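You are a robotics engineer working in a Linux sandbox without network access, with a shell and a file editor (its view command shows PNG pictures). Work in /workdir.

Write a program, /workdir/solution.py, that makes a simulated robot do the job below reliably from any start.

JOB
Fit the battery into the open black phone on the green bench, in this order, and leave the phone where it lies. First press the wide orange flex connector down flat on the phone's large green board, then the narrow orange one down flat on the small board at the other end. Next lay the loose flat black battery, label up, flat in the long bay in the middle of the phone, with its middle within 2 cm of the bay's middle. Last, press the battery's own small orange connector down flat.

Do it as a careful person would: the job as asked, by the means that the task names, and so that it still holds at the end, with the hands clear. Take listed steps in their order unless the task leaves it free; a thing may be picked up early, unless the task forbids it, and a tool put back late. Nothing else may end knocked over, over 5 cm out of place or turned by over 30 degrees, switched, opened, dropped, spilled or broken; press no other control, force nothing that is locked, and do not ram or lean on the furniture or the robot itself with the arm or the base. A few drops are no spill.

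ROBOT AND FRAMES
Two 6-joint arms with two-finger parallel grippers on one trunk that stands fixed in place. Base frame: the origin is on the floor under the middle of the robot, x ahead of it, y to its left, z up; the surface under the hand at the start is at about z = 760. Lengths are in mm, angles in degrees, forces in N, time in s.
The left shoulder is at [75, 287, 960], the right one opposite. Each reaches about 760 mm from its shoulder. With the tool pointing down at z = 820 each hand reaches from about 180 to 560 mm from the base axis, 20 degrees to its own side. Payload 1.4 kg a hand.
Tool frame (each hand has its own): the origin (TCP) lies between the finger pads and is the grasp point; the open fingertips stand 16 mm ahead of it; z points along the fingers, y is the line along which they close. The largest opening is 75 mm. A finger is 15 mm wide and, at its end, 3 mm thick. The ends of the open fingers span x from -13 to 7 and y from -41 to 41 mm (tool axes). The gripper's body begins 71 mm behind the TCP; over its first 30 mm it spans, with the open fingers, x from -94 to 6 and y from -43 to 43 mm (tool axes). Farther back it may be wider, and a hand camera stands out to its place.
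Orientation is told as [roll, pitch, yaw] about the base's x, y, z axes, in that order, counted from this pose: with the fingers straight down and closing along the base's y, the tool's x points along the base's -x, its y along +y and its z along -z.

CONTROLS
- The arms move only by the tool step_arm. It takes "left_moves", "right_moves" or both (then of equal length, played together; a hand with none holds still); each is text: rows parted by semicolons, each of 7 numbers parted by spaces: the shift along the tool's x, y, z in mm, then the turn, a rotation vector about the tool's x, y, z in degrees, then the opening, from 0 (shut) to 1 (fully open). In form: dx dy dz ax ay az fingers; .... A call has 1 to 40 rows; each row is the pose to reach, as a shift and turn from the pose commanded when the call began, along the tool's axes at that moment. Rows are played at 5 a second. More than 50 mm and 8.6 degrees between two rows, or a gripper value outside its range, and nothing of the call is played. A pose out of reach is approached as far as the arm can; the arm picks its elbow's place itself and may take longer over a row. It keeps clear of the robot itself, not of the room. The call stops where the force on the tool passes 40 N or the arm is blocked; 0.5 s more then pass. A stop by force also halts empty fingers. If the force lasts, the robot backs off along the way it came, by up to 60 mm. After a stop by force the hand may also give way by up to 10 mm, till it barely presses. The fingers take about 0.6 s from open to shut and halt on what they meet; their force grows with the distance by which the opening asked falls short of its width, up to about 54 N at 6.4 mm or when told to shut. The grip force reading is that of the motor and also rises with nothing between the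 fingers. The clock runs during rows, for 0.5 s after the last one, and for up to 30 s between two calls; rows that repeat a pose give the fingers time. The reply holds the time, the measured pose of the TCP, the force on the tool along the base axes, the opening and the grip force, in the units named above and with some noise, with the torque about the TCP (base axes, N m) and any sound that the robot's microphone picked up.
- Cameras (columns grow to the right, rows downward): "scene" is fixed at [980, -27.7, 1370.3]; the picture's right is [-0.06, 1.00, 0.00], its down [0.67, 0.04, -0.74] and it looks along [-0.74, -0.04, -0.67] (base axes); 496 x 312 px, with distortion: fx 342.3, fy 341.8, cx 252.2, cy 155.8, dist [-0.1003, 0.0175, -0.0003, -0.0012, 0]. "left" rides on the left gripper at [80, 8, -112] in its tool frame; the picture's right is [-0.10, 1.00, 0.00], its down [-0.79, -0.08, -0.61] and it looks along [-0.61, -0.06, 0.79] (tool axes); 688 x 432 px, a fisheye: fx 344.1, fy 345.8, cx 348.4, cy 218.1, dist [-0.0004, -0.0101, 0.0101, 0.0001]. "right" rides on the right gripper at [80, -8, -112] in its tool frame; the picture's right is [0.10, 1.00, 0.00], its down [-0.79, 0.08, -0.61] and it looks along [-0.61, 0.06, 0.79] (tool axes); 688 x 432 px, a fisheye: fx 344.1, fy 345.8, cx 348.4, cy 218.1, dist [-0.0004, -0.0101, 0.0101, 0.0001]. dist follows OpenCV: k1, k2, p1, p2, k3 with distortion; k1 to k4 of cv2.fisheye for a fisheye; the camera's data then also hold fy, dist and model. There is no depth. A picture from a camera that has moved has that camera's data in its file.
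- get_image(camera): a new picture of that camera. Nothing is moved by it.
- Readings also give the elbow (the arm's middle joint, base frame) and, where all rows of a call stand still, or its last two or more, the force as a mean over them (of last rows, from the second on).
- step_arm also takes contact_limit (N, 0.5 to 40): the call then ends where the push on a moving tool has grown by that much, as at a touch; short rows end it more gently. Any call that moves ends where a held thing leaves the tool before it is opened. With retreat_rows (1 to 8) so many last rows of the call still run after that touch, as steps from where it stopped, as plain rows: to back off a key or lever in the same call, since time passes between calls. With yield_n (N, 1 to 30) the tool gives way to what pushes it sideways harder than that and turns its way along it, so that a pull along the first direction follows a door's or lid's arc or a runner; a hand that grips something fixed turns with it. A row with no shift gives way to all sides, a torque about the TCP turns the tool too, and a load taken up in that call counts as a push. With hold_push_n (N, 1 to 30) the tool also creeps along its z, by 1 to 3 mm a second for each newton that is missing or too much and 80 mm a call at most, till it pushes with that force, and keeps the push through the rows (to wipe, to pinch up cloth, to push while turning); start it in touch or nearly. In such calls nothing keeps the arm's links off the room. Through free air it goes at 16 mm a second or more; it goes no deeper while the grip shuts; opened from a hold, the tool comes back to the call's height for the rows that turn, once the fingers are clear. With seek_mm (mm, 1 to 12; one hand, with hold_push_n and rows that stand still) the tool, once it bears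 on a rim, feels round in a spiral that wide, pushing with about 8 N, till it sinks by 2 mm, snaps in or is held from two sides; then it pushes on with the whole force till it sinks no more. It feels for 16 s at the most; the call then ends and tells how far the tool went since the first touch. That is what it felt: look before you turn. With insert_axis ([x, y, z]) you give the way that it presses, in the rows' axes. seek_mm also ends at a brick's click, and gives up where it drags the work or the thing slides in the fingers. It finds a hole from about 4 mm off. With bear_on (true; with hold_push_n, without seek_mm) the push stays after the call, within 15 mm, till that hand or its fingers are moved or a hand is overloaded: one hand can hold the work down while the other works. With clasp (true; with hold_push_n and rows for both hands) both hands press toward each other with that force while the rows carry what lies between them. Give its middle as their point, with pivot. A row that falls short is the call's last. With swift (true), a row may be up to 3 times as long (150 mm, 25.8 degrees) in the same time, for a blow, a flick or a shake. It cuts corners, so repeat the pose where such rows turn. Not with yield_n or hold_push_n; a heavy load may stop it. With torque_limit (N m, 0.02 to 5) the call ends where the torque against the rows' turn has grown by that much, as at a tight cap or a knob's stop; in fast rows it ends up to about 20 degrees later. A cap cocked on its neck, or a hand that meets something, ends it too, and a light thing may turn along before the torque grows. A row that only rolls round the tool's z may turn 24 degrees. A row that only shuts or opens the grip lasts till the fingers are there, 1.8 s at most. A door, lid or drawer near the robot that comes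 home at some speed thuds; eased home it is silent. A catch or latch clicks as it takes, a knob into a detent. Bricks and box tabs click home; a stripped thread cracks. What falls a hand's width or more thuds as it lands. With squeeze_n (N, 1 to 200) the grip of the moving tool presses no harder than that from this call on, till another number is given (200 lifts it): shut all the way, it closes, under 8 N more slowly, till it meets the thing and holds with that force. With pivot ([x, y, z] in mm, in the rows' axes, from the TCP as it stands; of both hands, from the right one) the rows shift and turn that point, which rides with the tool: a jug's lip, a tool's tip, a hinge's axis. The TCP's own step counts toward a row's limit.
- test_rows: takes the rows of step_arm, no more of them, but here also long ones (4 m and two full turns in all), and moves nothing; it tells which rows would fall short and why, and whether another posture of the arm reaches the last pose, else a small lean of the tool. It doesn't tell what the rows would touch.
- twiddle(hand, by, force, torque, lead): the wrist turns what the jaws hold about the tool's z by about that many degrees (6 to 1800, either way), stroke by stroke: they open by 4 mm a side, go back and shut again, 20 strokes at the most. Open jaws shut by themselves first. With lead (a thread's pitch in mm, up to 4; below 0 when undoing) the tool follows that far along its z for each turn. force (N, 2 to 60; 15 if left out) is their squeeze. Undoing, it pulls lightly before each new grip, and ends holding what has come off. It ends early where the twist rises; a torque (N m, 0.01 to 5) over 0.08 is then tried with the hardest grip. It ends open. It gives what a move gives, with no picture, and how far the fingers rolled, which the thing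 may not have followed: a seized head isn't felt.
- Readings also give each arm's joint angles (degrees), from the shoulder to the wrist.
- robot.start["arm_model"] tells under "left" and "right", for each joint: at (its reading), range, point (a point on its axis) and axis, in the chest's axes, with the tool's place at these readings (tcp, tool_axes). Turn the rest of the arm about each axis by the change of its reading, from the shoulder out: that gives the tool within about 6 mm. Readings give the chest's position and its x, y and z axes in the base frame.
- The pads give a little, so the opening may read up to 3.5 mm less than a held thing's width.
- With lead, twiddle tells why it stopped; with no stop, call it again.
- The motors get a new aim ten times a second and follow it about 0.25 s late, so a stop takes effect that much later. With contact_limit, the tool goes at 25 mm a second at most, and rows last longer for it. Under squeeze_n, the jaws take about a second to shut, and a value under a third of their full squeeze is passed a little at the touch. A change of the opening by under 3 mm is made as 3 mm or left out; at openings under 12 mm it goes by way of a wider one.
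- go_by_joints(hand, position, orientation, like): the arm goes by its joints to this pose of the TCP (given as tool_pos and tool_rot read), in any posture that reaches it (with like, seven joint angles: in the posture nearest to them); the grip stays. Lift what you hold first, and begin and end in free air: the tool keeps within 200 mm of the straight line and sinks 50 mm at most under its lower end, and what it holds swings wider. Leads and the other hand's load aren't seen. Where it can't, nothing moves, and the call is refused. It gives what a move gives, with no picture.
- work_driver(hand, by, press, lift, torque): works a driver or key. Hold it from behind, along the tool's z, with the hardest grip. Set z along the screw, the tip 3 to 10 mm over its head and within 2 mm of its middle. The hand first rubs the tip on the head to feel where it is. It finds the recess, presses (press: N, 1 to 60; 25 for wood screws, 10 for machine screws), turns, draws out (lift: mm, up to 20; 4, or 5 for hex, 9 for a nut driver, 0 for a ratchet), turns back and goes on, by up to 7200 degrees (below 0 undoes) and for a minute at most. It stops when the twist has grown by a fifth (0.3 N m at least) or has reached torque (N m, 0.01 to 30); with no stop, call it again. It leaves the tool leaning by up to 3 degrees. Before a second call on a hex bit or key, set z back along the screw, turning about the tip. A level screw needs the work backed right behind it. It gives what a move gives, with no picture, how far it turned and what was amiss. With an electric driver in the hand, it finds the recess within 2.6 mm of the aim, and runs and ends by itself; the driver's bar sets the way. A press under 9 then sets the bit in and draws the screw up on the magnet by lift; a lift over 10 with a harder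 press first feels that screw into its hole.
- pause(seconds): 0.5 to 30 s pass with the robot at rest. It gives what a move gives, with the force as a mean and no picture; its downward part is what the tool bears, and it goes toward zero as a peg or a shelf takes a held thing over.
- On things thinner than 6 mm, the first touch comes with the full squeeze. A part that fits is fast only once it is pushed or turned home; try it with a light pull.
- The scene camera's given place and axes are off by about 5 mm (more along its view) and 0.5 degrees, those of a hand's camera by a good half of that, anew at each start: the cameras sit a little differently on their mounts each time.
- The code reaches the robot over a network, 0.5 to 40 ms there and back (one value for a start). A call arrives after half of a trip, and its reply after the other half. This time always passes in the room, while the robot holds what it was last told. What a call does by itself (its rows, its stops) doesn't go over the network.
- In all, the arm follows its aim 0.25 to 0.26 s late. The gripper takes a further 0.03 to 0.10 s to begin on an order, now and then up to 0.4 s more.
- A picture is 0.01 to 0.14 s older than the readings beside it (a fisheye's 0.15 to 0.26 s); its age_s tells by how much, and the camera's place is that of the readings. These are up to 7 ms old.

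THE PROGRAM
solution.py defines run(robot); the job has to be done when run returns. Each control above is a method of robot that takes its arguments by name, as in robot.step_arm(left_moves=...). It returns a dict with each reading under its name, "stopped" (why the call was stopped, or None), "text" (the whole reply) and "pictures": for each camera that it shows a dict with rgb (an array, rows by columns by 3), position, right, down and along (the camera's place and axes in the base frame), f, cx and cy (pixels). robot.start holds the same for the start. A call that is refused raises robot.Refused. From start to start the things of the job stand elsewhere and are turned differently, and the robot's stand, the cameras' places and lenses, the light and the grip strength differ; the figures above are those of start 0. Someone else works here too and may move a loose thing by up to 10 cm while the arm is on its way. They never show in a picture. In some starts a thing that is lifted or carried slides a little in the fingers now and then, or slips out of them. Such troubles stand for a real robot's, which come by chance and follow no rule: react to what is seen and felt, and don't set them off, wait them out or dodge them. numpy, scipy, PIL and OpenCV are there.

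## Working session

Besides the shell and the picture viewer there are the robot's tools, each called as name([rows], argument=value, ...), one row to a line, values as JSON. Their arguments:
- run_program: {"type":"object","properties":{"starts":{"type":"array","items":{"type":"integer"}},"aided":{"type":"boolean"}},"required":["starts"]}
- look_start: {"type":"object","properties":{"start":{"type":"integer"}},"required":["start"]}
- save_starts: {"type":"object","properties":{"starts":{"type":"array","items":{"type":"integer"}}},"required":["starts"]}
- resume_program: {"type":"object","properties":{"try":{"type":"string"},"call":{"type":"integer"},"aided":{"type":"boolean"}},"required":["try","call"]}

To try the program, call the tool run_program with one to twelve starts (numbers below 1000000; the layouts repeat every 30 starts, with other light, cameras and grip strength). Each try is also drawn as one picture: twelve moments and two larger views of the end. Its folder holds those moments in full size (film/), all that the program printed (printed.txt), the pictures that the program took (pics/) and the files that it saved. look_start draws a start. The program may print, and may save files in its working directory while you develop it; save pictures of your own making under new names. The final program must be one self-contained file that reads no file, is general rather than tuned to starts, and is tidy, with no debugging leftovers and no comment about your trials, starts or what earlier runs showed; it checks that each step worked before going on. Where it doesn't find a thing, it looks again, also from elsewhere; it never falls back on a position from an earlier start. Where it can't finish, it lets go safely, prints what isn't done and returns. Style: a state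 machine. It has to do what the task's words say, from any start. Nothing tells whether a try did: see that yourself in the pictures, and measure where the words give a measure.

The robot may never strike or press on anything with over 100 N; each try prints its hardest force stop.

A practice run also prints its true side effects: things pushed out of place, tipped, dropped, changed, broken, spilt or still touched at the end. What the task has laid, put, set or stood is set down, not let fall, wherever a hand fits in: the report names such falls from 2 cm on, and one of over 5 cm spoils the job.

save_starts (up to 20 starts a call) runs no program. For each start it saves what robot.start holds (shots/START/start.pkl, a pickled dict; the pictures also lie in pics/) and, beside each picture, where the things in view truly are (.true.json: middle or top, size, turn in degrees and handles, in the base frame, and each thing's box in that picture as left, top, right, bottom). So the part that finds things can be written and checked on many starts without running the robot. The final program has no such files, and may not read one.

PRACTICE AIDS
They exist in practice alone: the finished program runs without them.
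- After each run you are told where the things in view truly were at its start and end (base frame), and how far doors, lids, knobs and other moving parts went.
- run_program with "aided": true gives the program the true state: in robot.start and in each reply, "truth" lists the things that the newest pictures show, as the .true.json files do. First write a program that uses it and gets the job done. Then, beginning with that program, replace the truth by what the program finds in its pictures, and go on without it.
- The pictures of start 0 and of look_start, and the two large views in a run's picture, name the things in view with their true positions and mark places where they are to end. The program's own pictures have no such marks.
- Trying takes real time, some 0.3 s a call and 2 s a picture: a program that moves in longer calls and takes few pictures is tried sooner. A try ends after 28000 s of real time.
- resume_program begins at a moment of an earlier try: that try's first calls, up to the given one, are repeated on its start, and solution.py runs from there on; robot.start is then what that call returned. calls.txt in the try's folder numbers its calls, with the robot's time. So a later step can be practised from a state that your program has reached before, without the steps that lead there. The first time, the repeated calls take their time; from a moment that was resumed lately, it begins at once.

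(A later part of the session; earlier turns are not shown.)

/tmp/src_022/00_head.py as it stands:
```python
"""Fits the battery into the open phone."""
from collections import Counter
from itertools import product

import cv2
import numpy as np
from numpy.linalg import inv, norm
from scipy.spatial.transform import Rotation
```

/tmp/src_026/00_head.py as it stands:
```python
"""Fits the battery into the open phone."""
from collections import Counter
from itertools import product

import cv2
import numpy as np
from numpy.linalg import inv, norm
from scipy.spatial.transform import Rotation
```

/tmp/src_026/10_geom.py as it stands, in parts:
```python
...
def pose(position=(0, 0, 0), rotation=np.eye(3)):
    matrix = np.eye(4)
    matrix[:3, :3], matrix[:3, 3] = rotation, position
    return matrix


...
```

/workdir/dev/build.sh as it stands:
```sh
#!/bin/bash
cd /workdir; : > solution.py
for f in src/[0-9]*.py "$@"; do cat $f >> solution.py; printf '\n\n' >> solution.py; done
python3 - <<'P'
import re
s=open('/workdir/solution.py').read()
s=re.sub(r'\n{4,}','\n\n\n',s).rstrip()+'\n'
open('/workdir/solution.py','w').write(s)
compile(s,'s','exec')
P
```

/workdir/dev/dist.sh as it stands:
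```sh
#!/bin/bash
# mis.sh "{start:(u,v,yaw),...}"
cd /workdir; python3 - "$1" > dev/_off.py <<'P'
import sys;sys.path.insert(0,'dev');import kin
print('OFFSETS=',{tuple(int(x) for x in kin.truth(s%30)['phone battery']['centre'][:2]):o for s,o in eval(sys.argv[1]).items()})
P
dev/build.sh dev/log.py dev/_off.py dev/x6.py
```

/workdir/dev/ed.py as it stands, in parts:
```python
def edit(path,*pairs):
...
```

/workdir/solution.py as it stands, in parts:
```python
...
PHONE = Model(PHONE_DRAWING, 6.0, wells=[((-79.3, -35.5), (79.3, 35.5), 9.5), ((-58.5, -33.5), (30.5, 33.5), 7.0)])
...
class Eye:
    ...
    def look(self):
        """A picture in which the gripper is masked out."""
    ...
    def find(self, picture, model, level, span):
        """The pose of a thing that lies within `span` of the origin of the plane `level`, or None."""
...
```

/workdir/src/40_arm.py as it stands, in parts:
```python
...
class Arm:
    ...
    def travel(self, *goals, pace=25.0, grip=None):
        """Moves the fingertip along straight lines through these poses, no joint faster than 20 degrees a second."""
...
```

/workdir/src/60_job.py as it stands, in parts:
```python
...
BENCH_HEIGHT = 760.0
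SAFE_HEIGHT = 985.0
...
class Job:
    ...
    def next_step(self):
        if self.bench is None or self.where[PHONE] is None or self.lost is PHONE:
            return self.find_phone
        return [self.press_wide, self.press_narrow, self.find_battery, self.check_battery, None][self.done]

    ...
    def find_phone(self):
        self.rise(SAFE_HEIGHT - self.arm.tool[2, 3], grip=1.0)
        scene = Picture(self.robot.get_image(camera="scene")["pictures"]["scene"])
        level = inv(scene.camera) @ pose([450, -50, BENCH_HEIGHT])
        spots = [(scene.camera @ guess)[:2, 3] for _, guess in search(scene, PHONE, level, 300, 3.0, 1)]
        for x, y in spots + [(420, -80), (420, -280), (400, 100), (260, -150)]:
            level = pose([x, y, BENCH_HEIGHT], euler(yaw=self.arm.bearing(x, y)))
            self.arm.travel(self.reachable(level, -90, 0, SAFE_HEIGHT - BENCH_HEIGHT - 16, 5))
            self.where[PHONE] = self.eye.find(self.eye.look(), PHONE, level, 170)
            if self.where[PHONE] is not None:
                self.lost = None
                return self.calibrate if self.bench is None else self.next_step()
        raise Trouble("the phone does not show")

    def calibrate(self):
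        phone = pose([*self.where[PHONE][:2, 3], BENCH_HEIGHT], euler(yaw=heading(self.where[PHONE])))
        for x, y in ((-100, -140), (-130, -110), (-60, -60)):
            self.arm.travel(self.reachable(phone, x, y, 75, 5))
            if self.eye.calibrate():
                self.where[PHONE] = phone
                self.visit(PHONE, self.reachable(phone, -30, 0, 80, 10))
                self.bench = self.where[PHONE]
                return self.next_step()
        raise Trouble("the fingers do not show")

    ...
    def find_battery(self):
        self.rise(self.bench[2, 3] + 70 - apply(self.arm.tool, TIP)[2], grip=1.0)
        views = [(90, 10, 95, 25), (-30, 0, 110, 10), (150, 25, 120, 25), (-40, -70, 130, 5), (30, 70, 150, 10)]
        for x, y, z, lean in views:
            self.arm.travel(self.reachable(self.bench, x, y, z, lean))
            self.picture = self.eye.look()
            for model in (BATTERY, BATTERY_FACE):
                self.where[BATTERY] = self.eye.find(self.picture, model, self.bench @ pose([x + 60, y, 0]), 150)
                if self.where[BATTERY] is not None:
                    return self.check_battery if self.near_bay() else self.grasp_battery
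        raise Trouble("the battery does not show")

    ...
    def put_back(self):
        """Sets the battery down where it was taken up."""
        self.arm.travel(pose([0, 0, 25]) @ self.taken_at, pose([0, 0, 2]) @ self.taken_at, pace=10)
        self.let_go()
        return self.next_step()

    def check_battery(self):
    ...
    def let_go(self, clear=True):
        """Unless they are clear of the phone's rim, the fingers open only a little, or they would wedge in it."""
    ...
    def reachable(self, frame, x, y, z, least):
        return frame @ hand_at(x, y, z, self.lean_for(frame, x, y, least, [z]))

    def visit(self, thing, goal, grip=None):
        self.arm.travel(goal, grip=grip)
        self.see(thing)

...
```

View /workdir/runs/028_start1/film.png

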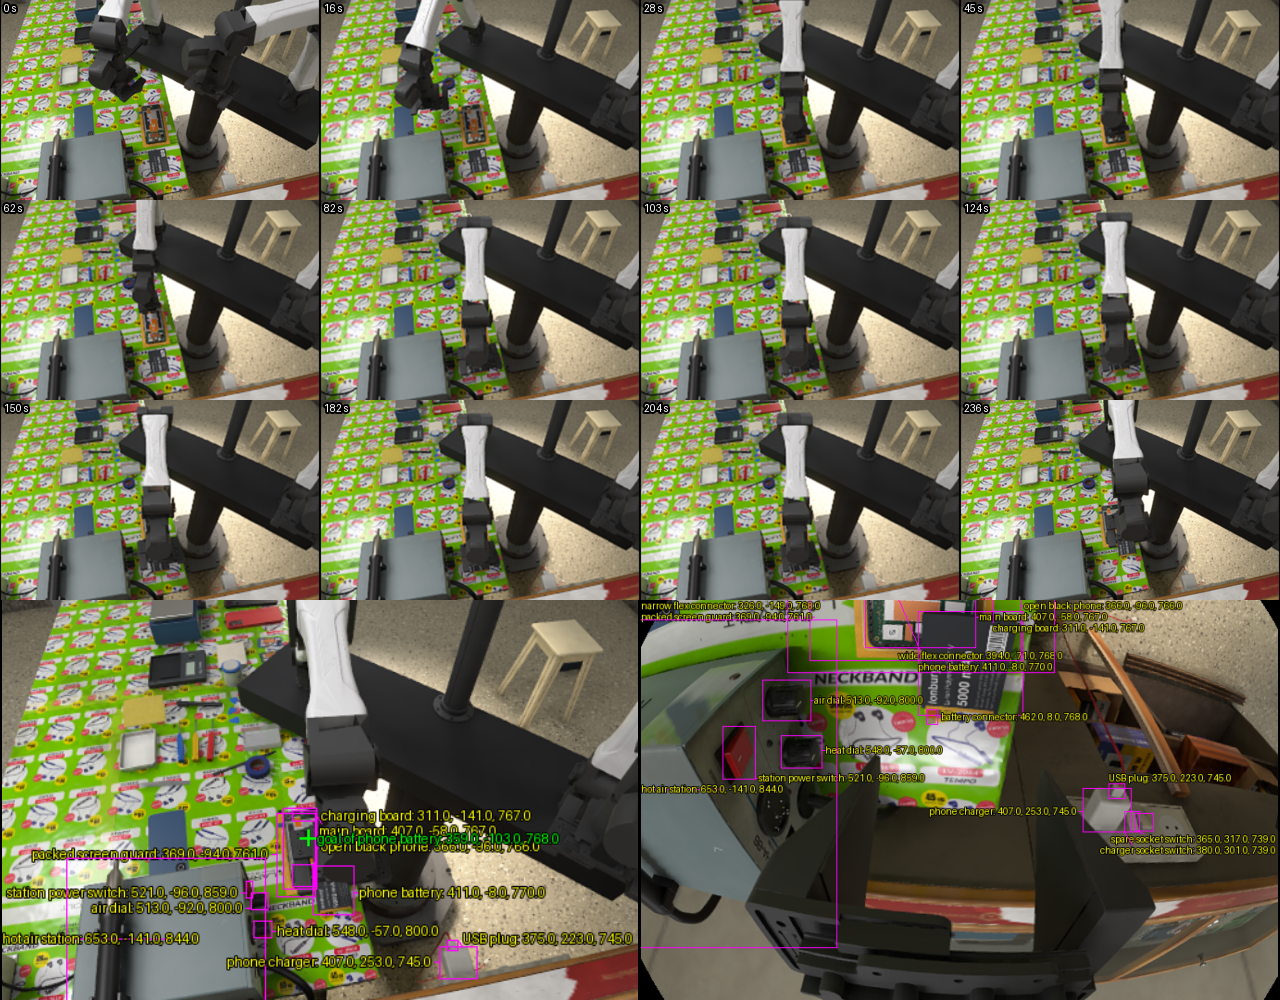

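```bash
cd /workdir; python3 - <<'P'
import sys;sys.path.insert(0,'dev');from ed import edit
edit('src/60_job.py',('''        """Sets the battery down where it was taken up."""
        self.arm.travel(pose([0, 0, 25]) @ self.taken_at, pose([0, 0, 2]) @ self.taken_at, pace=10)
        self.let_go()
        return self.next_step()
''','''        """Sets the battery down where it was taken up, to look for the phone anew."""
        self.arm.travel(pose([0, 0, 25]) @ self.taken_at, pose([0, 0, 2]) @ self.taken_at, pace=10)
        self.let_go()
        return self.find_phone
'''))
edit('src/00_head.py',('''"""Fits the battery into the open phone."""''','''"""Fits the battery into the open phone.

The right hand does the work. Its camera finds the phone and the battery by fitting drawings of them to the
picture's edges, and the hand steps and looks in turn until it is on its mark. Each step is checked in a new
picture before the next one begins.
"""'''))
P
dev/dist.sh "{1:[('fake','lay_battery','P',-60,170,0)]}"; awk 'length>120' src/*.py
```

```text
(no output)
```

run_program(starts=[1], aided=true)

```text
start 1: the program ran to its end; ended at 194 s after 152 calls; force stops 0; side effects: none; picture: runs/029_start1/film.png
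truly, at the start (base frame, mm): wide flex connector middle [394.0, -71.0, 770.0], turned to 24.1 degrees (shut 0.0, open 100.0); narrow flex connector middle [326.0, -148.0, 770.0], turned to 22.0 degrees (shut 0.0, open 100.0); phone battery middle [478.0, 6.0, 762.0], turned -135.0 degrees; open black phone middle [367.0, -96.0, 766.0], turned -136.0 degrees; battery connector middle [528.0, 23.0, 769.0], turned to 55.0 degrees (shut 0.0, open 100.0); front camera module middle [332.0, -189.0, 762.0], turned -135.0 degrees; charging board middle [311.0, -141.0, 767.0], turned -136.0 degrees; packed screen guard middle [369.0, -94.0, 761.0], turned -136.0 degrees; insulating tape roll middle [270.0, -296.0, 768.0], turned -135.0 degrees; station power switch middle [521.0, -96.0, 859.0], turned to -11.0 degrees (shut -11.0, open 11.0); main board middle [407.0, -57.0, 768.0], turned -138.0 degrees; pry stick middle [273.0, -332.0, 762.0], turned -29.0 degrees; air dial middle [513.0, -92.0, 800.0], turned to 135.0 degrees (shut 0.0, open 270.0); antenna lead middle [180.0, -192.0, 761.0]; screw tray middle [197.0, -345.0, 769.0], turned -135.0 degrees; back cover middle [520.0, -322.0, 761.0], turned -132.0 degrees
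truly, at the end (base frame, mm): wide flex connector middle [395.0, -71.0, 768.0], turned to 1.4 degrees (shut 0.0, open 100.0); narrow flex connector middle [326.0, -149.0, 768.0], turned to 1.5 degrees (shut 0.0, open 100.0); phone battery middle [356.0, -106.0, 769.0], turned -137.0 degrees; open black phone middle [367.0, -96.0, 766.0], turned -136.0 degrees; battery connector middle [409.0, -88.0, 769.0], turned to -0.0 degrees (shut 0.0, open 100.0); station power switch middle [521.0, -96.0, 859.0], turned to -11.0 degrees (shut -11.0, open 11.0); main board middle [407.0, -57.0, 767.0], turned -138.0 degrees; air dial middle [513.0, -92.0, 800.0], turned to 135.0 degrees (shut 0.0, open 270.0); packed screen guard middle [369.0, -94.0, 761.0], turned -136.0 degrees; heat dial middle [548.0, -57.0, 800.0], turned to 135.0 degrees (shut 0.0, open 270.0); charging board middle [311.0, -141.0, 767.0], turned -136.0 degrees; front camera module middle [331.0, -189.0, 762.0], turned -136.0 degrees; hot air station middle [653.0, -141.0, 844.0], turned -135.0 degrees; insulating tape roll middle [270.0, -296.0, 768.0], turned -135.0 degrees; spare socket switch middle [365.0, 317.0, 739.0], turned to -11.0 degrees (shut -11.0, open 11.0); antenna lead middle [180.0, -192.0, 761.0]
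truly, parts that move: wide flex connector turns from 0 (shut) to 100 (open) degrees: 24.1 at the start, 1.2 to 24.1 on the way, 1.4 at the end; narrow flex connector turns from 0 (shut) to 100 (open) degrees: 22 at the start, 0.6 to 22 on the way, 1.5 at the end; battery connector turns from 0 (shut) to 100 (open) degrees: 55 at the start, -0 to 55 on the way, -0 at the end; station power switch turns from -11 (shut) to 11 (open) degrees: -11 at the start, -11 to -11 on the way, -11 at the end; air dial turns from 0 (shut) to 270 (open) degrees: 135 at the start, 135 to 135 on the way, 135 at the end; spare socket switch turns from -11 (shut) to 11 (open) degrees: -11 at the start, -11 to -11 on the way, -11 at the end; charger socket switch turns from -11 (shut) to 11 (open) degrees: 11 at the start, 11 to 11 on the way, 11 at the end; tweezer arm turns from 0 (shut) to 4 (open) degrees: -0 at the start, -0 to -0 on the way, -0 at the end
Trouble at lay_battery: a move ended early (a row fell short).
Trouble at lay_battery: a move ended early (a row fell short).
The battery is fitted.
```

```bash
cd /workdir; python3 - <<'P'
import sys;sys.path.insert(0,'dev');from ed import edit
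edit('src/60_job.py',
('''            self.arm.travel(self.reachable(level, -90, 0, SAFE_HEIGHT - BENCH_HEIGHT - 16, 5))
            self.where[PHONE] = self.eye.find(self.eye.look(), PHONE, level, 170)
''','''            if not self.go_to_view(level, -90, 0, SAFE_HEIGHT - BENCH_HEIGHT - 16, 5):
                continue
            self.where[PHONE] = self.eye.find(self.eye.look(), PHONE, level, 170)
'''),
('''            self.arm.travel(self.reachable(phone, x, y, 75, 5))
            if self.eye.calibrate():
''','''            if self.go_to_view(phone, x, y, 75, 5) and self.eye.calibrate():
'''),
('''            self.arm.travel(self.reachable(self.bench, x, y, z, lean))
            self.picture''','''            if not self.go_to_view(self.bench, x, y, z, lean):
                continue
            self.picture'''),
('''    def visit(self, thing, goal, grip=None):''','''    def go_to_view(self, frame, x, y, z, least):
        """Goes to a place to look from, and tells whether that was within reach."""
        try:
            goal = self.reachable(frame, x, y, z, least)
        except Trouble:
            return False
        self.arm.travel(goal)
        return True

    def visit(self, thing, goal, grip=None):'''))
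P
dev/build.sh dev/log.py; awk 'length>120' src/*.py; python3 -m pyflakes solution.py 2>&1 | head
```

```text
python3.13: No module named pyflakes
```

run_program(starts=[120,121,122,123,124,125,126,127,128,129,130,131])

```text
start 120: the program ran to its end; ended at 156 s after 130 calls; force stops 0; side effects: none; picture: runs/030_start120/film.png
truly, at the start (base frame, mm): wide flex connector middle [500.0, -107.0, 770.0], turned to 24.1 degrees (shut 0.0, open 100.0); narrow flex connector middle [432.0, -184.0, 770.0], turned to 22.0 degrees (shut 0.0, open 100.0); phone battery middle [594.0, -41.0, 762.0], turned -135.0 degrees; open black phone middle [473.0, -131.0, 766.0], turned -136.0 degrees; charging board middle [417.0, -176.0, 767.0], turned -136.0 degrees; antenna lead middle [286.0, -228.0, 761.0]; front camera module middle [438.0, -225.0, 762.0], turned -135.0 degrees; insulating tape roll middle [376.0, -332.0, 768.0], turned -135.0 degrees; packed screen guard middle [475.0, -129.0, 761.0], turned -136.0 degrees; USB plug middle [481.0, 187.0, 745.0], turned -47.0 degrees; phone charger middle [513.0, 217.0, 745.0], turned -47.0 degrees; pry stick middle [379.0, -367.0, 762.0], turned -29.0 degrees; main board middle [513.0, -93.0, 768.0], turned -138.0 degrees; screw tray middle [303.0, -380.0, 769.0], turned -135.0 degrees; charger socket switch middle [486.0, 266.0, 739.0], turned to 11.0 degrees (shut -11.0, open 11.0); spare socket switch middle [471.0, 282.0, 739.0], turned to -11.0 degrees (shut -11.0, open 11.0)
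truly, at the end (base frame, mm): wide flex connector middle [502.0, -105.0, 768.0], turned to 1.4 degrees (shut 0.0, open 100.0); narrow flex connector middle [434.0, -183.0, 768.0], turned to 1.6 degrees (shut 0.0, open 100.0); phone battery middle [463.0, -141.0, 769.0], turned -136.0 degrees; open black phone middle [475.0, -130.0, 766.0], turned -136.0 degrees; battery connector middle [516.0, -122.0, 769.0], turned to 0.0 degrees (shut 0.0, open 100.0); station power switch middle [627.0, -132.0, 859.0], turned to -11.0 degrees (shut -11.0, open 11.0); power key middle [515.0, -145.0, 766.0], slid to -0.0 (shut 0.0, open 1.0); main board middle [515.0, -92.0, 767.0], turned -138.0 degrees; air dial middle [619.0, -127.0, 800.0], turned to 135.0 degrees (shut 0.0, open 270.0); packed screen guard middle [476.0, -129.0, 761.0], turned -136.0 degrees; heat dial middle [654.0, -92.0, 800.0], turned to 135.0 degrees (shut 0.0, open 270.0); charging board middle [419.0, -176.0, 767.0], turned -136.0 degrees; front camera module middle [438.0, -225.0, 762.0], turned -135.0 degrees; hot air station middle [759.0, -176.0, 844.0], turned -135.0 degrees; insulating tape roll middle [376.0, -332.0, 768.0], turned -135.0 degrees; antenna lead middle [286.0, -228.0, 761.0]
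truly, parts that move: wide flex connector turns from 0 (shut) to 100 (open) degrees: 24.1 at the start, 1.2 to 24.1 on the way, 1.4 at the end; narrow flex connector turns from 0 (shut) to 100 (open) degrees: 22 at the start, 0.3 to 22 on the way, 1.6 at the end; charger socket switch turns from -11 (shut) to 11 (open) degrees: 11 at the start, 11 to 11 on the way, 11 at the end; spare socket switch turns from -11 (shut) to 11 (open) degrees: -11 at the start, -11 to -11 on the way, -11 at the end; station power switch turns from -11 (shut) to 11 (open) degrees: -11 at the start, -11 to -11 on the way, -11 at the end; air dial turns from 0 (shut) to 270 (open) degrees: 135 at the start, 135 to 135 on the way, 135 at the end; heat dial turns from 0 (shut) to 270 (open) degrees: 135 at the start, 135 to 135 on the way, 135 at the end; tweezer arm turns from 0 (shut) to 4 (open) degrees: -0 at the start, -0 to -0 on the way, -0 at the end
The battery is fitted.

start 121: the program ran to its end; ended at 142 s after 120 calls; force stops 0; side effects: none; picture: runs/030_start121/film.png
truly, at the start (base frame, mm): wide flex connector middle [394.0, -71.0, 770.0], turned to 24.1 degrees (shut 0.0, open 100.0); narrow flex connector middle [326.0, -148.0, 770.0], turned to 22.0 degrees (shut 0.0, open 100.0); phone battery middle [478.0, 6.0, 762.0], turned -135.0 degrees; open black phone middle [367.0, -96.0, 766.0], turned -136.0 degrees; main board middle [407.0, -57.0, 768.0], turned -138.0 degrees; charging board middle [311.0, -141.0, 767.0], turned -136.0 degrees; packed screen guard middle [369.0, -94.0, 761.0], turned -136.0 degrees; front camera module middle [332.0, -189.0, 762.0], turned -135.0 degrees; USB plug middle [375.0, 223.0, 745.0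], turned -47.0 degrees; station power switch middle [521.0, -96.0, 859.0], turned to -11.0 degrees (shut -11.0, open 11.0); phone charger middle [407.0, 253.0, 745.0], turned -47.0 degrees; antenna lead middle [180.0, -192.0, 761.0]; insulating tape roll middle [270.0, -296.0, 768.0], turned -135.0 degrees; air dial middle [513.0, -92.0, 800.0], turned to 135.0 degrees (shut 0.0, open 270.0); heat dial middle [548.0, -57.0, 800.0], turned to 135.0 degrees (shut 0.0, open 270.0); pry stick middle [273.0, -332.0, 762.0], turned -29.0 degrees
truly, at the end (base frame, mm): wide flex connector middle [395.0, -71.0, 768.0], turned to 1.4 degrees (shut 0.0, open 100.0); narrow flex connector middle [326.0, -149.0, 768.0], turned to 1.6 degrees (shut 0.0, open 100.0); phone battery middle [356.0, -106.0, 769.0], turned -136.0 degrees; open black phone middle [367.0, -96.0, 766.0], turned -136.0 degrees; battery connector middle [409.0, -88.0, 769.0], turned to 0.0 degrees (shut 0.0, open 100.0); station power switch middle [521.0, -96.0, 859.0], turned to -11.0 degrees (shut -11.0, open 11.0); main board middle [407.0, -57.0, 767.0], turned -139.0 degrees; air dial middle [513.0, -92.0, 800.0], turned to 135.0 degrees (shut 0.0, open 270.0); packed screen guard middle [369.0, -94.0, 761.0], turned -136.0 degrees; heat dial middle [548.0, -57.0, 800.0], turned to 135.0 degrees (shut 0.0, open 270.0); charging board middle [311.0, -141.0, 767.0], turned -136.0 degrees; front camera module middle [332.0, -189.0, 762.0], turned -135.0 degrees; hot air station middle [653.0, -141.0, 844.0], turned -135.0 degrees; insulating tape roll middle [270.0, -296.0, 768.0], turned -135.0 degrees; spare socket switch middle [365.0, 317.0, 739.0], turned to -11.0 degrees (shut -11.0, open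 11.0); antenna lead middle [180.0, -192.0, 761.0]
truly, parts that move: wide flex connector turns from 0 (shut) to 100 (open) degrees: 24.1 at the start, 1.2 to 24.1 on the way, 1.4 at the end; narrow flex connector turns from 0 (shut) to 100 (open) degrees: 22 at the start, 0.4 to 22 on the way, 1.6 at the end; station power switch turns from -11 (shut) to 11 (open) degrees: -11 at the start, -11 to -11 on the way, -11 at the end; air dial turns from 0 (shut) to 270 (open) degrees: 135 at the start, 135 to 135 on the way, 135 at the end; heat dial turns from 0 (shut) to 270 (open) degrees: 135 at the start, 135 to 135 on the way, 135 at the end; spare socket switch turns from -11 (shut) to 11 (open) degrees: -11 at the start, -11 to -11 on the way, -11 at the end; charger socket switch turns from -11 (shut) to 11 (open) degrees: 11 at the start, 11 to 11 on the way, 11 at the end; tweezer arm turns from 0 (shut) to 4 (open) degrees: -0 at the start, -0 to -0 on the way, -0 at the end
The battery is fitted.

start 122: the program ran to its end; ended at 140 s after 116 calls; force stops 0; side effects: none; picture: runs/030_start122/film.png
truly, at the start (base frame, mm): wide flex connector middle [500.0, -107.0, 770.0], turned to 24.1 degrees (shut 0.0, open 100.0); narrow flex connector middle [432.0, -184.0, 770.0], turned to 22.0 degrees (shut 0.0, open 100.0); phone battery middle [592.0, -22.0, 762.0], turned -135.0 degrees; open black phone middle [473.0, -131.0, 766.0], turned -136.0 degrees; charging board middle [417.0, -176.0, 767.0], turned -136.0 degrees; antenna lead middle [286.0, -228.0, 761.0]; front camera module middle [438.0, -225.0, 762.0], turned -135.0 degrees; insulating tape roll middle [376.0, -332.0, 768.0], turned -135.0 degrees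; packed screen guard middle [475.0, -129.0, 761.0], turned -136.0 degrees; pry stick middle [379.0, -367.0, 762.0], turned -29.0 degrees; main board middle [513.0, -93.0, 768.0], turned -138.0 degrees; screw tray middle [303.0, -380.0, 769.0], turned -135.0 degrees; station power switch middle [627.0, -132.0, 859.0], turned to -11.0 degrees (shut -11.0, open 11.0); air dial middle [619.0, -127.0, 800.0], turned to 135.0 degrees (shut 0.0, open 270.0); cross-head precision screwdriver middle [370.0, -476.0, 767.0], turned -140.0 degrees; USB plug middle [481.0, 187.0, 745.0], turned -47.0 degrees
truly, at the end (base frame, mm): wide flex connector middle [502.0, -106.0, 768.0], turned to 1.4 degrees (shut 0.0, open 100.0); narrow flex connector middle [433.0, -184.0, 768.0], turned to 1.5 degrees (shut 0.0, open 100.0); phone battery middle [463.0, -141.0, 769.0], turned -138.0 degrees; open black phone middle [474.0, -131.0, 766.0], turned -136.0 degrees; battery connector middle [516.0, -124.0, 769.0], turned to -0.0 degrees (shut 0.0, open 100.0); station power switch middle [627.0, -132.0, 859.0], turned to -11.0 degrees (shut -11.0, open 11.0); power key middle [515.0, -146.0, 766.0], slid to -0.0 (shut 0.0, open 1.0); main board middle [515.0, -92.0, 767.0], turned -138.0 degrees; air dial middle [619.0, -127.0, 800.0], turned to 135.0 degrees (shut 0.0, open 270.0); packed screen guard middle [475.0, -129.0, 761.0], turned -136.0 degrees; heat dial middle [654.0, -92.0, 800.0], turned to 135.0 degrees (shut 0.0, open 270.0); charging board middle [418.0, -176.0, 767.0], turned -136.0 degrees; front camera module middle [438.0, -225.0, 762.0], turned -135.0 degrees; hot air station middle [759.0, -176.0, 844.0], turned -135.0 degrees; insulating tape roll middle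 [376.0, -332.0, 768.0], turned -135.0 degrees; antenna lead middle [286.0, -228.0, 761.0]
truly, parts that move: wide flex connector turns from 0 (shut) to 100 (open) degrees: 24.1 at the start, 1.2 to 24.1 on the way, 1.4 at the end; narrow flex connector turns from 0 (shut) to 100 (open) degrees: 22 at the start, 0.5 to 22 on the way, 1.5 at the end; station power switch turns from -11 (shut) to 11 (open) degrees: -11 at the start, -11 to -11 on the way, -11 at the end; air dial turns from 0 (shut) to 270 (open) degrees: 135 at the start, 135 to 135 on the way, 135 at the end; spare socket switch turns from -11 (shut) to 11 (open) degrees: -11 at the start, -11 to -11 on the way, -11 at the end; heat dial turns from 0 (shut) to 270 (open) degrees: 135 at the start, 135 to 135 on the way, 135 at the end; tweezer arm turns from 0 (shut) to 4 (open) degrees: -0 at the start, -0 to -0 on the way, -0 at the end; battery connector turns from 0 (shut) to 100 (open) degrees: 55 at the start, -0 to 55 on the way, -0 at the end
The battery is fitted.

start 123: the program ran to its end; ended at 164 s after 134 calls; force stops 0; side effects: none; picture: runs/030_start123/film.png
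truly, at the start (base frame, mm): wide flex connector middle [429.0, -36.0, 770.0], turned to 24.1 degrees (shut 0.0, open 100.0); narrow flex connector middle [362.0, -113.0, 770.0], turned to 22.0 degrees (shut 0.0, open 100.0); phone battery middle [482.0, 82.0, 762.0], turned -135.0 degrees; open black phone middle [402.0, -61.0, 766.0], turned -136.0 degrees; battery connector middle [532.0, 99.0, 769.0], turned to 55.0 degrees (shut 0.0, open 100.0); front camera module middle [367.0, -154.0, 762.0], turned -135.0 degrees; charging board middle [346.0, -106.0, 767.0], turned -136.0 degrees; packed screen guard middle [404.0, -59.0, 761.0], turned -136.0 degrees; insulating tape roll middle [306.0, -261.0, 768.0], turned -135.0 degrees; pry stick middle [309.0, -297.0, 762.0], turned -29.0 degrees; antenna lead middle [215.0, -157.0, 761.0]; main board middle [442.0, -22.0, 768.0], turned -138.0 degrees; air dial middle [549.0, -57.0, 800.0], turned to 135.0 degrees (shut 0.0, open 270.0); screw tray middle [233.0, -310.0, 769.0], turned -135.0 degrees; USB plug middle [410.0, 258.0, 745.0], turned -47.0 degrees; back cover middle [555.0, -286.0, 761.0], turned -132.0 degrees
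truly, at the end (base frame, mm): wide flex connector middle [430.0, -36.0, 768.0], turned to 1.4 degrees (shut 0.0, open 100.0); narrow flex connector middle [361.0, -114.0, 768.0], turned to 1.6 degrees (shut 0.0, open 100.0); phone battery middle [391.0, -71.0, 769.0], turned -136.0 degrees; open black phone middle [402.0, -61.0, 766.0], turned -136.0 degrees; battery connector middle [444.0, -52.0, 769.0], turned to -0.0 degrees (shut 0.0, open 100.0); station power switch middle [556.0, -61.0, 859.0], turned to -11.0 degrees (shut -11.0, open 11.0); main board middle [443.0, -22.0, 767.0], turned -138.0 degrees; air dial middle [549.0, -57.0, 800.0], turned to 135.0 degrees (shut 0.0, open 270.0); packed screen guard middle [405.0, -59.0, 761.0], turned -136.0 degrees; heat dial middle [584.0, -22.0, 800.0], turned to 135.0 degrees (shut 0.0, open 270.0); charging board middle [347.0, -106.0, 767.0], turned -136.0 degrees; front camera module middle [367.0, -154.0, 762.0], turned -136.0 degrees; hot air station middle [688.0, -105.0, 844.0], turned -135.0 degrees; insulating tape roll middle [306.0, -261.0, 768.0], turned -135.0 degrees; antenna lead middle [215.0, -157.0, 761.0]; back cover middle [555.0, -286.0, 761.0], turned -132.0 degrees
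truly, parts that move: wide flex connector turns from 0 (shut) to 100 (open) degrees: 24.1 at the start, 1.2 to 24.1 on the way, 1.4 at the end; narrow flex connector turns from 0 (shut) to 100 (open) degrees: 22 at the start, 0.5 to 22 on the way, 1.6 at the end; battery connector turns from 0 (shut) to 100 (open) degrees: 55 at the start, -0 to 55 on the way, -0 at the end; air dial turns from 0 (shut) to 270 (open) degrees: 135 at the start, 135 to 135 on the way, 135 at the end; spare socket switch turns from -11 (shut) to 11 (open) degrees: -11 at the start, -11 to -11 on the way, -11 at the end; station power switch turns from -11 (shut) to 11 (open) degrees: -11 at the start, -11 to -11 on the way, -11 at the end; tweezer arm turns from 0 (shut) to 4 (open) degrees: -0 at the start, -0 to -0 on the way, -0 at the end; heat dial turns from 0 (shut) to 270 (open) degrees: 135 at the start, 135 to 135 on the way, 135 at the end
Trouble at grasp_battery: a move ended early (stopped in row 5 (right hand): the held thing left the tool; the commanded pose is now the measured one).
The battery is fitted.

start 124: the program ran to its end; ended at 164 s after 143 calls; force stops 0; side effects: none; picture: runs/030_start124/film.png
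truly, at the start (base frame, mm): wide flex connector middle [429.0, -36.0, 770.0], turned to 24.1 degrees (shut 0.0, open 100.0); narrow flex connector middle [362.0, -113.0, 770.0], turned to 22.0 degrees (shut 0.0, open 100.0); phone battery middle [499.0, 79.0, 762.0], turned -135.0 degrees; open black phone middle [402.0, -61.0, 766.0], turned -136.0 degrees; charging board middle [346.0, -106.0, 767.0], turned -136.0 degrees; front camera module middle [367.0, -154.0, 762.0], turned -135.0 degrees; antenna lead middle [215.0, -157.0, 761.0]; USB plug middle [410.0, 258.0, 745.0], turned -47.0 degrees; main board middle [442.0, -22.0, 768.0], turned -138.0 degrees; insulating tape roll middle [306.0, -261.0, 768.0], turned -135.0 degrees; packed screen guard middle [404.0, -59.0, 761.0], turned -136.0 degrees; phone charger middle [442.0, 288.0, 745.0], turned -47.0 degrees; pry stick middle [309.0, -297.0, 762.0], turned -29.0 degrees; station power switch middle [556.0, -61.0, 859.0], turned to -11.0 degrees (shut -11.0, open 11.0); screw tray middle [233.0, -310.0, 769.0], turned -135.0 degrees; air dial middle [549.0, -57.0, 800.0], turned to 135.0 degrees (shut 0.0, open 270.0)
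truly, at the end (base frame, mm): wide flex connector middle [430.0, -35.0, 768.0], turned to 1.4 degrees (shut 0.0, open 100.0); narrow flex connector middle [362.0, -113.0, 768.0], turned to 1.5 degrees (shut 0.0, open 100.0); phone battery middle [392.0, -71.0, 769.0], turned -136.0 degrees; open black phone middle [403.0, -60.0, 766.0], turned -136.0 degrees; battery connector middle [444.0, -52.0, 769.0], turned to -0.0 degrees (shut 0.0, open 100.0); station power switch middle [556.0, -61.0, 859.0], turned to -11.0 degrees (shut -11.0, open 11.0); main board middle [443.0, -22.0, 767.0], turned -138.0 degrees; air dial middle [549.0, -57.0, 800.0], turned to 135.0 degrees (shut 0.0, open 270.0); packed screen guard middle [405.0, -59.0, 761.0], turned -137.0 degrees; heat dial middle [584.0, -22.0, 800.0], turned to 135.0 degrees (shut 0.0, open 270.0); charging board middle [347.0, -105.0, 767.0], turned -136.0 degrees; front camera module middle [367.0, -154.0, 762.0], turned -135.0 degrees; hot air station middle [688.0, -105.0, 844.0], turned -135.0 degrees; insulating tape roll middle [306.0, -261.0, 768.0], turned -135.0 degrees; antenna lead middle [215.0, -157.0, 761.0]; back cover middle [555.0, -286.0, 761.0], turned -132.0 degrees
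truly, parts that move: wide flex connector turns from 0 (shut) to 100 (open) degrees: 24.1 at the start, 1.2 to 24.1 on the way, 1.4 at the end; narrow flex connector turns from 0 (shut) to 100 (open) degrees: 22 at the start, 0.4 to 22 on the way, 1.5 at the end; station power switch turns from -11 (shut) to 11 (open) degrees: -11 at the start, -11 to -11 on the way, -11 at the end; air dial turns from 0 (shut) to 270 (open) degrees: 135 at the start, 135 to 135 on the way, 135 at the end; spare socket switch turns from -11 (shut) to 11 (open) degrees: -11 at the start, -11 to -11 on the way, -11 at the end; charger socket switch turns from -11 (shut) to 11 (open) degrees: 11 at the start, 11 to 11 on the way, 11 at the end; tweezer arm turns from 0 (shut) to 4 (open) degrees: -0 at the start, -0 to -0 on the way, -0 at the end; heat dial turns from 0 (shut) to 270 (open) degrees: 135 at the start, 135 to 135 on the way, 135 at the end
The battery is fitted.

start 125: the program ran to its end; ended at 146 s after 128 calls; force stops 0; side effects: none; picture: runs/030_start125/film.png
truly, at the start (base frame, mm): wide flex connector middle [394.0, -71.0, 770.0], turned to 24.1 degrees (shut 0.0, open 100.0); narrow flex connector middle [326.0, -148.0, 770.0], turned to 22.0 degrees (shut 0.0, open 100.0); phone battery middle [462.0, 33.0, 762.0], turned -135.0 degrees; open black phone middle [367.0, -96.0, 766.0], turned -136.0 degrees; battery connector middle [512.0, 51.0, 769.0], turned to 55.0 degrees (shut 0.0, open 100.0); front camera module middle [332.0, -189.0, 762.0], turned -135.0 degrees; charging board middle [311.0, -141.0, 767.0], turned -136.0 degrees; insulating tape roll middle [270.0, -296.0, 768.0], turned -135.0 degrees;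 packed screen guard middle [369.0, -94.0, 761.0], turned -136.0 degrees; back cover middle [520.0, -322.0, 761.0], turned -132.0 degrees; pry stick middle [273.0, -332.0, 762.0], turned -29.0 degrees; air dial middle [513.0, -92.0, 800.0], turned to 135.0 degrees (shut 0.0, open 270.0); main board middle [407.0, -57.0, 768.0], turned -138.0 degrees; tweezer arm middle [413.0, -434.0, 765.0], turned to -0.0 degrees (shut 0.0, open 4.0); tweezers middle [418.0, -441.0, 760.0], turned -51.0 degrees; heat dial middle [548.0, -57.0, 800.0], turned to 135.0 degrees (shut 0.0, open 270.0)
truly, at the end (base frame, mm): wide flex connector middle [396.0, -70.0, 768.0], turned to 1.4 degrees (shut 0.0, open 100.0); narrow flex connector middle [327.0, -148.0, 768.0], turned to 1.5 degrees (shut 0.0, open 100.0); phone battery middle [357.0, -105.0, 769.0], turned -137.0 degrees; open black phone middle [368.0, -95.0, 766.0], turned -136.0 degrees; battery connector middle [410.0, -87.0, 769.0], turned to -0.0 degrees (shut 0.0, open 100.0); station power switch middle [521.0, -96.0, 859.0], turned to -11.0 degrees (shut -11.0, open 11.0); power key middle [408.0, -110.0, 766.0], slid to -0.0 (shut 0.0, open 1.0); main board middle [408.0, -56.0, 767.0], turned -138.0 degrees; air dial middle [513.0, -92.0, 800.0], turned to 135.0 degrees (shut 0.0, open 270.0); packed screen guard middle [370.0, -93.0, 761.0], turned -136.0 degrees; heat dial middle [548.0, -57.0, 800.0], turned to 135.0 degrees (shut 0.0, open 270.0); charging board middle [312.0, -140.0, 767.0], turned -136.0 degrees; front camera module middle [332.0, -189.0, 762.0], turned -135.0 degrees; hot air station middle [653.0, -141.0, 844.0], turned -135.0 degrees; spare socket switch middle [365.0, 317.0, 739.0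], turned to -11.0 degrees (shut -11.0, open 11.0); insulating tape roll middle [270.0, -296.0, 768.0], turned -135.0 degrees
truly, parts that move: wide flex connector turns from 0 (shut) to 100 (open) degrees: 24.1 at the start, 1.2 to 24.1 on the way, 1.4 at the end; narrow flex connector turns from 0 (shut) to 100 (open) degrees: 22 at the start, 0.3 to 22 on the way, 1.5 at the end; battery connector turns from 0 (shut) to 100 (open) degrees: 55 at the start, -0 to 55 on the way, -0 at the end; air dial turns from 0 (shut) to 270 (open) degrees: 135 at the start, 135 to 135 on the way, 135 at the end; tweezer arm turns from 0 (shut) to 4 (open) degrees: -0 at the start, -0 to -0 on the way, -0 at the end; heat dial turns from 0 (shut) to 270 (open) degrees: 135 at the start, 135 to 135 on the way, 135 at the end; spare socket switch turns from -11 (shut) to 11 (open) degrees: -11 at the start, -11 to -11 on the way, -11 at the end; charger socket switch turns from -11 (shut) to 11 (open) degrees: 11 at the start, 11 to 11 on the way, 11 at the end
The battery is fitted.

start 126: the program ran to its end; ended at 144 s after 121 calls; force stops 0; side effects: none; picture: runs/030_start126/film.png
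truly, at the start (base frame, mm): wide flex connector middle [465.0, -71.0, 770.0], turned to 24.1 degrees (shut 0.0, open 100.0); narrow flex connector middle [397.0, -148.0, 770.0], turned to 22.0 degrees (shut 0.0, open 100.0); phone battery middle [525.0, 14.0, 762.0], turned -135.0 degrees; open black phone middle [437.0, -96.0, 766.0], turned -136.0 degrees; main board middle [478.0, -57.0, 768.0], turned -138.0 degrees; antenna lead middle [251.0, -192.0, 761.0]; USB plug middle [446.0, 223.0, 745.0], turned -47.0 degrees; packed screen guard middle [440.0, -94.0, 761.0], turned -136.0 degrees; charging board middle [382.0, -141.0, 767.0], turned -136.0 degrees; insulating tape roll middle [341.0, -296.0, 768.0], turned -135.0 degrees; front camera module middle [402.0, -189.0, 762.0], turned -135.0 degrees; phone charger middle [478.0, 253.0, 745.0], turned -47.0 degrees; screw tray middle [268.0, -345.0, 769.0], turned -135.0 degrees; pry stick middle [344.0, -332.0, 762.0], turned -29.0 degrees; charger socket switch middle [450.0, 301.0, 739.0], turned to 11.0 degrees (shut -11.0, open 11.0); spare socket switch middle [435.0, 317.0, 739.0], turned to -11.0 degrees (shut -11.0, open 11.0)
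truly, at the end (base frame, mm): wide flex connector middle [467.0, -70.0, 768.0], turned to 1.4 degrees (shut 0.0, open 100.0); narrow flex connector middle [398.0, -148.0, 768.0], turned to 1.5 degrees (shut 0.0, open 100.0); phone battery middle [428.0, -105.0, 769.0], turned -136.0 degrees; open black phone middle [439.0, -95.0, 766.0], turned -136.0 degrees; battery connector middle [481.0, -87.0, 769.0], turned to -0.0 degrees (shut 0.0, open 100.0); station power switch middle [591.0, -96.0, 859.0], turned to -11.0 degrees (shut -11.0, open 11.0); main board middle [480.0, -56.0, 767.0], turned -138.0 degrees; packed screen guard middle [441.0, -93.0, 761.0], turned -136.0 degrees; air dial middle [584.0, -92.0, 800.0], turned to 135.0 degrees (shut 0.0, open 270.0); charging board middle [383.0, -140.0, 767.0], turned -136.0 degrees; heat dial middle [619.0, -57.0, 800.0], turned to 135.0 degrees (shut 0.0, open 270.0); front camera module middle [402.0, -189.0, 762.0], turned -135.0 degrees; hot air station middle [723.0, -141.0, 844.0], turned -135.0 degrees; insulating tape roll middle [341.0, -296.0, 768.0], turned -135.0 degrees; antenna lead middle [251.0, -192.0, 761.0]; back cover middle [590.0, -322.0, 761.0], turned -132.0 degrees
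truly, parts that move: wide flex connector turns from 0 (shut) to 100 (open) degrees: 24.1 at the start, 1.2 to 24.1 on the way, 1.4 at the end; narrow flex connector turns from 0 (shut) to 100 (open) degrees: 22 at the start, 0.3 to 22 on the way, 1.5 at the end; charger socket switch turns from -11 (shut) to 11 (open) degrees: 11 at the start, 11 to 11 on the way, 11 at the end; spare socket switch turns from -11 (shut) to 11 (open) degrees: -11 at the start, -11 to -11 on the way, -11 at the end; station power switch turns from -11 (shut) to 11 (open) degrees: -11 at the start, -11 to -11 on the way, -11 at the end; air dial turns from 0 (shut) to 270 (open) degrees: 135 at the start, 135 to 135 on the way, 135 at the end; tweezer arm turns from 0 (shut) to 4 (open) degrees: -0 at the start, -0 to -0 on the way, -0 at the end; heat dial turns from 0 (shut) to 270 (open) degrees: 135 at the start, 135 to 135 on the way, 135 at the end
The battery is fitted.

start 127: the program ran to its end; ended at 168 s after 145 calls; force stops 0; side effects: none; picture: runs/030_start127/film.png
truly, at the start (base frame, mm): wide flex connector middle [465.0, -1.0, 770.0], turned to 24.1 degrees (shut 0.0, open 100.0); narrow flex connector middle [397.0, -78.0, 770.0], turned to 22.0 degrees (shut 0.0, open 100.0); phone battery middle [531.0, 91.0, 762.0], turned -135.0 degrees; open black phone middle [437.0, -25.0, 766.0], turned -136.0 degrees; front camera module middle [402.0, -118.0, 762.0], turned -135.0 degrees; charging board middle [382.0, -70.0, 767.0], turned -136.0 degrees; insulating tape roll middle [341.0, -226.0, 768.0], turned -135.0 degrees; antenna lead middle [251.0, -122.0, 761.0]; packed screen guard middle [440.0, -23.0, 761.0], turned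 -136.0 degrees; pry stick middle [344.0, -261.0, 762.0], turned -29.0 degrees; main board middle [478.0, 14.0, 768.0], turned -138.0 degrees; screw tray middle [268.0, -274.0, 769.0], turned -135.0 degrees; station power switch middle [591.0, -26.0, 859.0], turned to -11.0 degrees (shut -11.0, open 11.0); air dial middle [584.0, -21.0, 800.0], turned to 135.0 degrees (shut 0.0, open 270.0); cross-head precision screwdriver middle [335.0, -370.0, 767.0], turned -140.0 degrees; star precision screwdriver middle [358.0, -399.0, 767.0], turned -136.0 degrees
truly, at the end (base frame, mm): wide flex connector middle [466.0, 0.0, 768.0], turned to 1.4 degrees (shut 0.0, open 100.0); narrow flex connector middle [397.0, -78.0, 768.0], turned to 1.5 degrees (shut 0.0, open 100.0); phone battery middle [427.0, -35.0, 769.0], turned -137.0 degrees; open black phone middle [438.0, -25.0, 766.0], turned -136.0 degrees; battery connector middle [480.0, -17.0, 769.0], turned to -0.0 degrees (shut 0.0, open 100.0); station power switch middle [591.0, -26.0, 859.0], turned to -11.0 degrees (shut -11.0, open 11.0); main board middle [478.0, 14.0, 767.0], turned -139.0 degrees; packed screen guard middle [440.0, -23.0, 761.0], turned -136.0 degrees; air dial middle [584.0, -21.0, 800.0], turned to 135.0 degrees (shut 0.0, open 270.0); heat dial middle [619.0, 14.0, 800.0], turned to 135.0 degrees (shut 0.0, open 270.0); charging board middle [382.0, -70.0, 767.0], turned -136.0 degrees; front camera module middle [402.0, -118.0, 762.0], turned -135.0 degrees; hot air station middle [723.0, -70.0, 844.0], turned -135.0 degrees; insulating tape roll middle [341.0, -226.0, 768.0], turned -135.0 degrees; antenna lead middle [251.0, -122.0, 761.0]; back cover middle [590.0, -251.0, 761.0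], turned -132.0 degrees
truly, parts that move: wide flex connector turns from 0 (shut) to 100 (open) degrees: 24.1 at the start, 1.2 to 24.1 on the way, 1.4 at the end; narrow flex connector turns from 0 (shut) to 100 (open) degrees: 22 at the start, 0.3 to 22 on the way, 1.5 at the end; station power switch turns from -11 (shut) to 11 (open) degrees: -11 at the start, -11 to -11 on the way, -11 at the end; air dial turns from 0 (shut) to 270 (open) degrees: 135 at the start, 135 to 135 on the way, 135 at the end; heat dial turns from 0 (shut) to 270 (open) degrees: 135 at the start, 135 to 135 on the way, 135 at the end; tweezer arm turns from 0 (shut) to 4 (open) degrees: -0 at the start, -0 to -0 on the way, -0 at the end; battery connector turns from 0 (shut) to 100 (open) degrees: 55 at the start, -0 to 55 on the way, -0 at the end; power key slides from 0 (shut) to 1 (open) mm: -0 at the start, -0 to -0 on the way, -0 at the end
The battery is fitted.

start 128: the program ran to its end; ended at 141 s after 118 calls; force stops 0; side effects: none; picture: runs/030_start128/film.png
truly, at the start (base frame, mm): wide flex connector middle [429.0, -107.0, 770.0], turned to 24.1 degrees (shut 0.0, open 100.0); narrow flex connector middle [362.0, -184.0, 770.0], turned to 22.0 degrees (shut 0.0, open 100.0); phone battery middle [513.0, 31.0, 762.0], turned -135.0 degrees; open black phone middle [402.0, -131.0, 766.0], turned -136.0 degrees; charging board middle [346.0, -176.0, 767.0], turned -136.0 degrees; antenna lead middle [215.0, -228.0, 761.0]; packed screen guard middle [404.0, -129.0, 761.0], turned -136.0 degrees; insulating tape roll middle [306.0, -332.0, 768.0], turned -135.0 degrees; main board middle [442.0, -93.0, 768.0], turned -138.0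 degrees; USB plug middle [410.0, 187.0, 745.0], turned -47.0 degrees; pry stick middle [309.0, -367.0, 762.0], turned -29.0 degrees; station power switch middle [556.0, -132.0, 859.0], turned to -11.0 degrees (shut -11.0, open 11.0); screw tray middle [233.0, -380.0, 769.0], turned -135.0 degrees; phone charger middle [442.0, 217.0, 745.0], turned -47.0 degrees; air dial middle [549.0, -127.0, 800.0], turned to 135.0 degrees (shut 0.0, open 270.0); charger socket switch middle [415.0, 266.0, 739.0], turned to 11.0 degrees (shut -11.0, open 11.0)
truly, at the end (base frame, mm): wide flex connector middle [431.0, -106.0, 768.0], turned to 1.4 degrees (shut 0.0, open 100.0); narrow flex connector middle [362.0, -183.0, 768.0], turned to 1.6 degrees (shut 0.0, open 100.0); phone battery middle [392.0, -141.0, 769.0], turned -136.0 degrees; open black phone middle [403.0, -131.0, 766.0], turned -136.0 degrees; battery connector middle [444.0, -122.0, 769.0], turned to -0.0 degrees (shut 0.0, open 100.0); station power switch middle [556.0, -132.0, 859.0], turned to -11.0 degrees (shut -11.0, open 11.0); main board middle [443.0, -92.0, 767.0], turned -138.0 degrees; packed screen guard middle [405.0, -129.0, 761.0], turned -136.0 degrees; air dial middle [549.0, -127.0, 800.0], turned to 135.0 degrees (shut 0.0, open 270.0); heat dial middle [584.0, -92.0, 800.0], turned to 135.0 degrees (shut 0.0, open 270.0); charging board middle [347.0, -175.0, 767.0], turned -136.0 degrees; front camera module middle [367.0, -225.0, 762.0], turned -135.0 degrees; hot air station middle [688.0, -176.0, 844.0], turned -135.0 degrees; insulating tape roll middle [306.0, -332.0, 768.0], turned -135.0 degrees; antenna lead middle [215.0, -228.0, 761.0]; back cover middle [555.0, -357.0,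 761.0], turned -132.0 degrees
truly, parts that move: wide flex connector turns from 0 (shut) to 100 (open) degrees: 24.1 at the start, 1.2 to 24.1 on the way, 1.4 at the end; narrow flex connector turns from 0 (shut) to 100 (open) degrees: 22 at the start, 0.2 to 22 on the way, 1.6 at the end; station power switch turns from -11 (shut) to 11 (open) degrees: -11 at the start, -11 to -11 on the way, -11 at the end; air dial turns from 0 (shut) to 270 (open) degrees: 135 at the start, 135 to 135 on the way, 135 at the end; charger socket switch turns from -11 (shut) to 11 (open) degrees: 11 at the start, 11 to 11 on the way, 11 at the end; spare socket switch turns from -11 (shut) to 11 (open) degrees: -11 at the start, -11 to -11 on the way, -11 at the end; tweezer arm turns from 0 (shut) to 4 (open) degrees: -0 at the start, -0 to -0 on the way, -0 at the end; heat dial turns from 0 (shut) to 270 (open) degrees: 135 at the start, 135 to 135 on the way, 135 at the end
The battery is fitted.

start 129: the program ran to its end; ended at 214 s after 186 calls; force stops 0; side effects: none; picture: runs/030_start129/film.png
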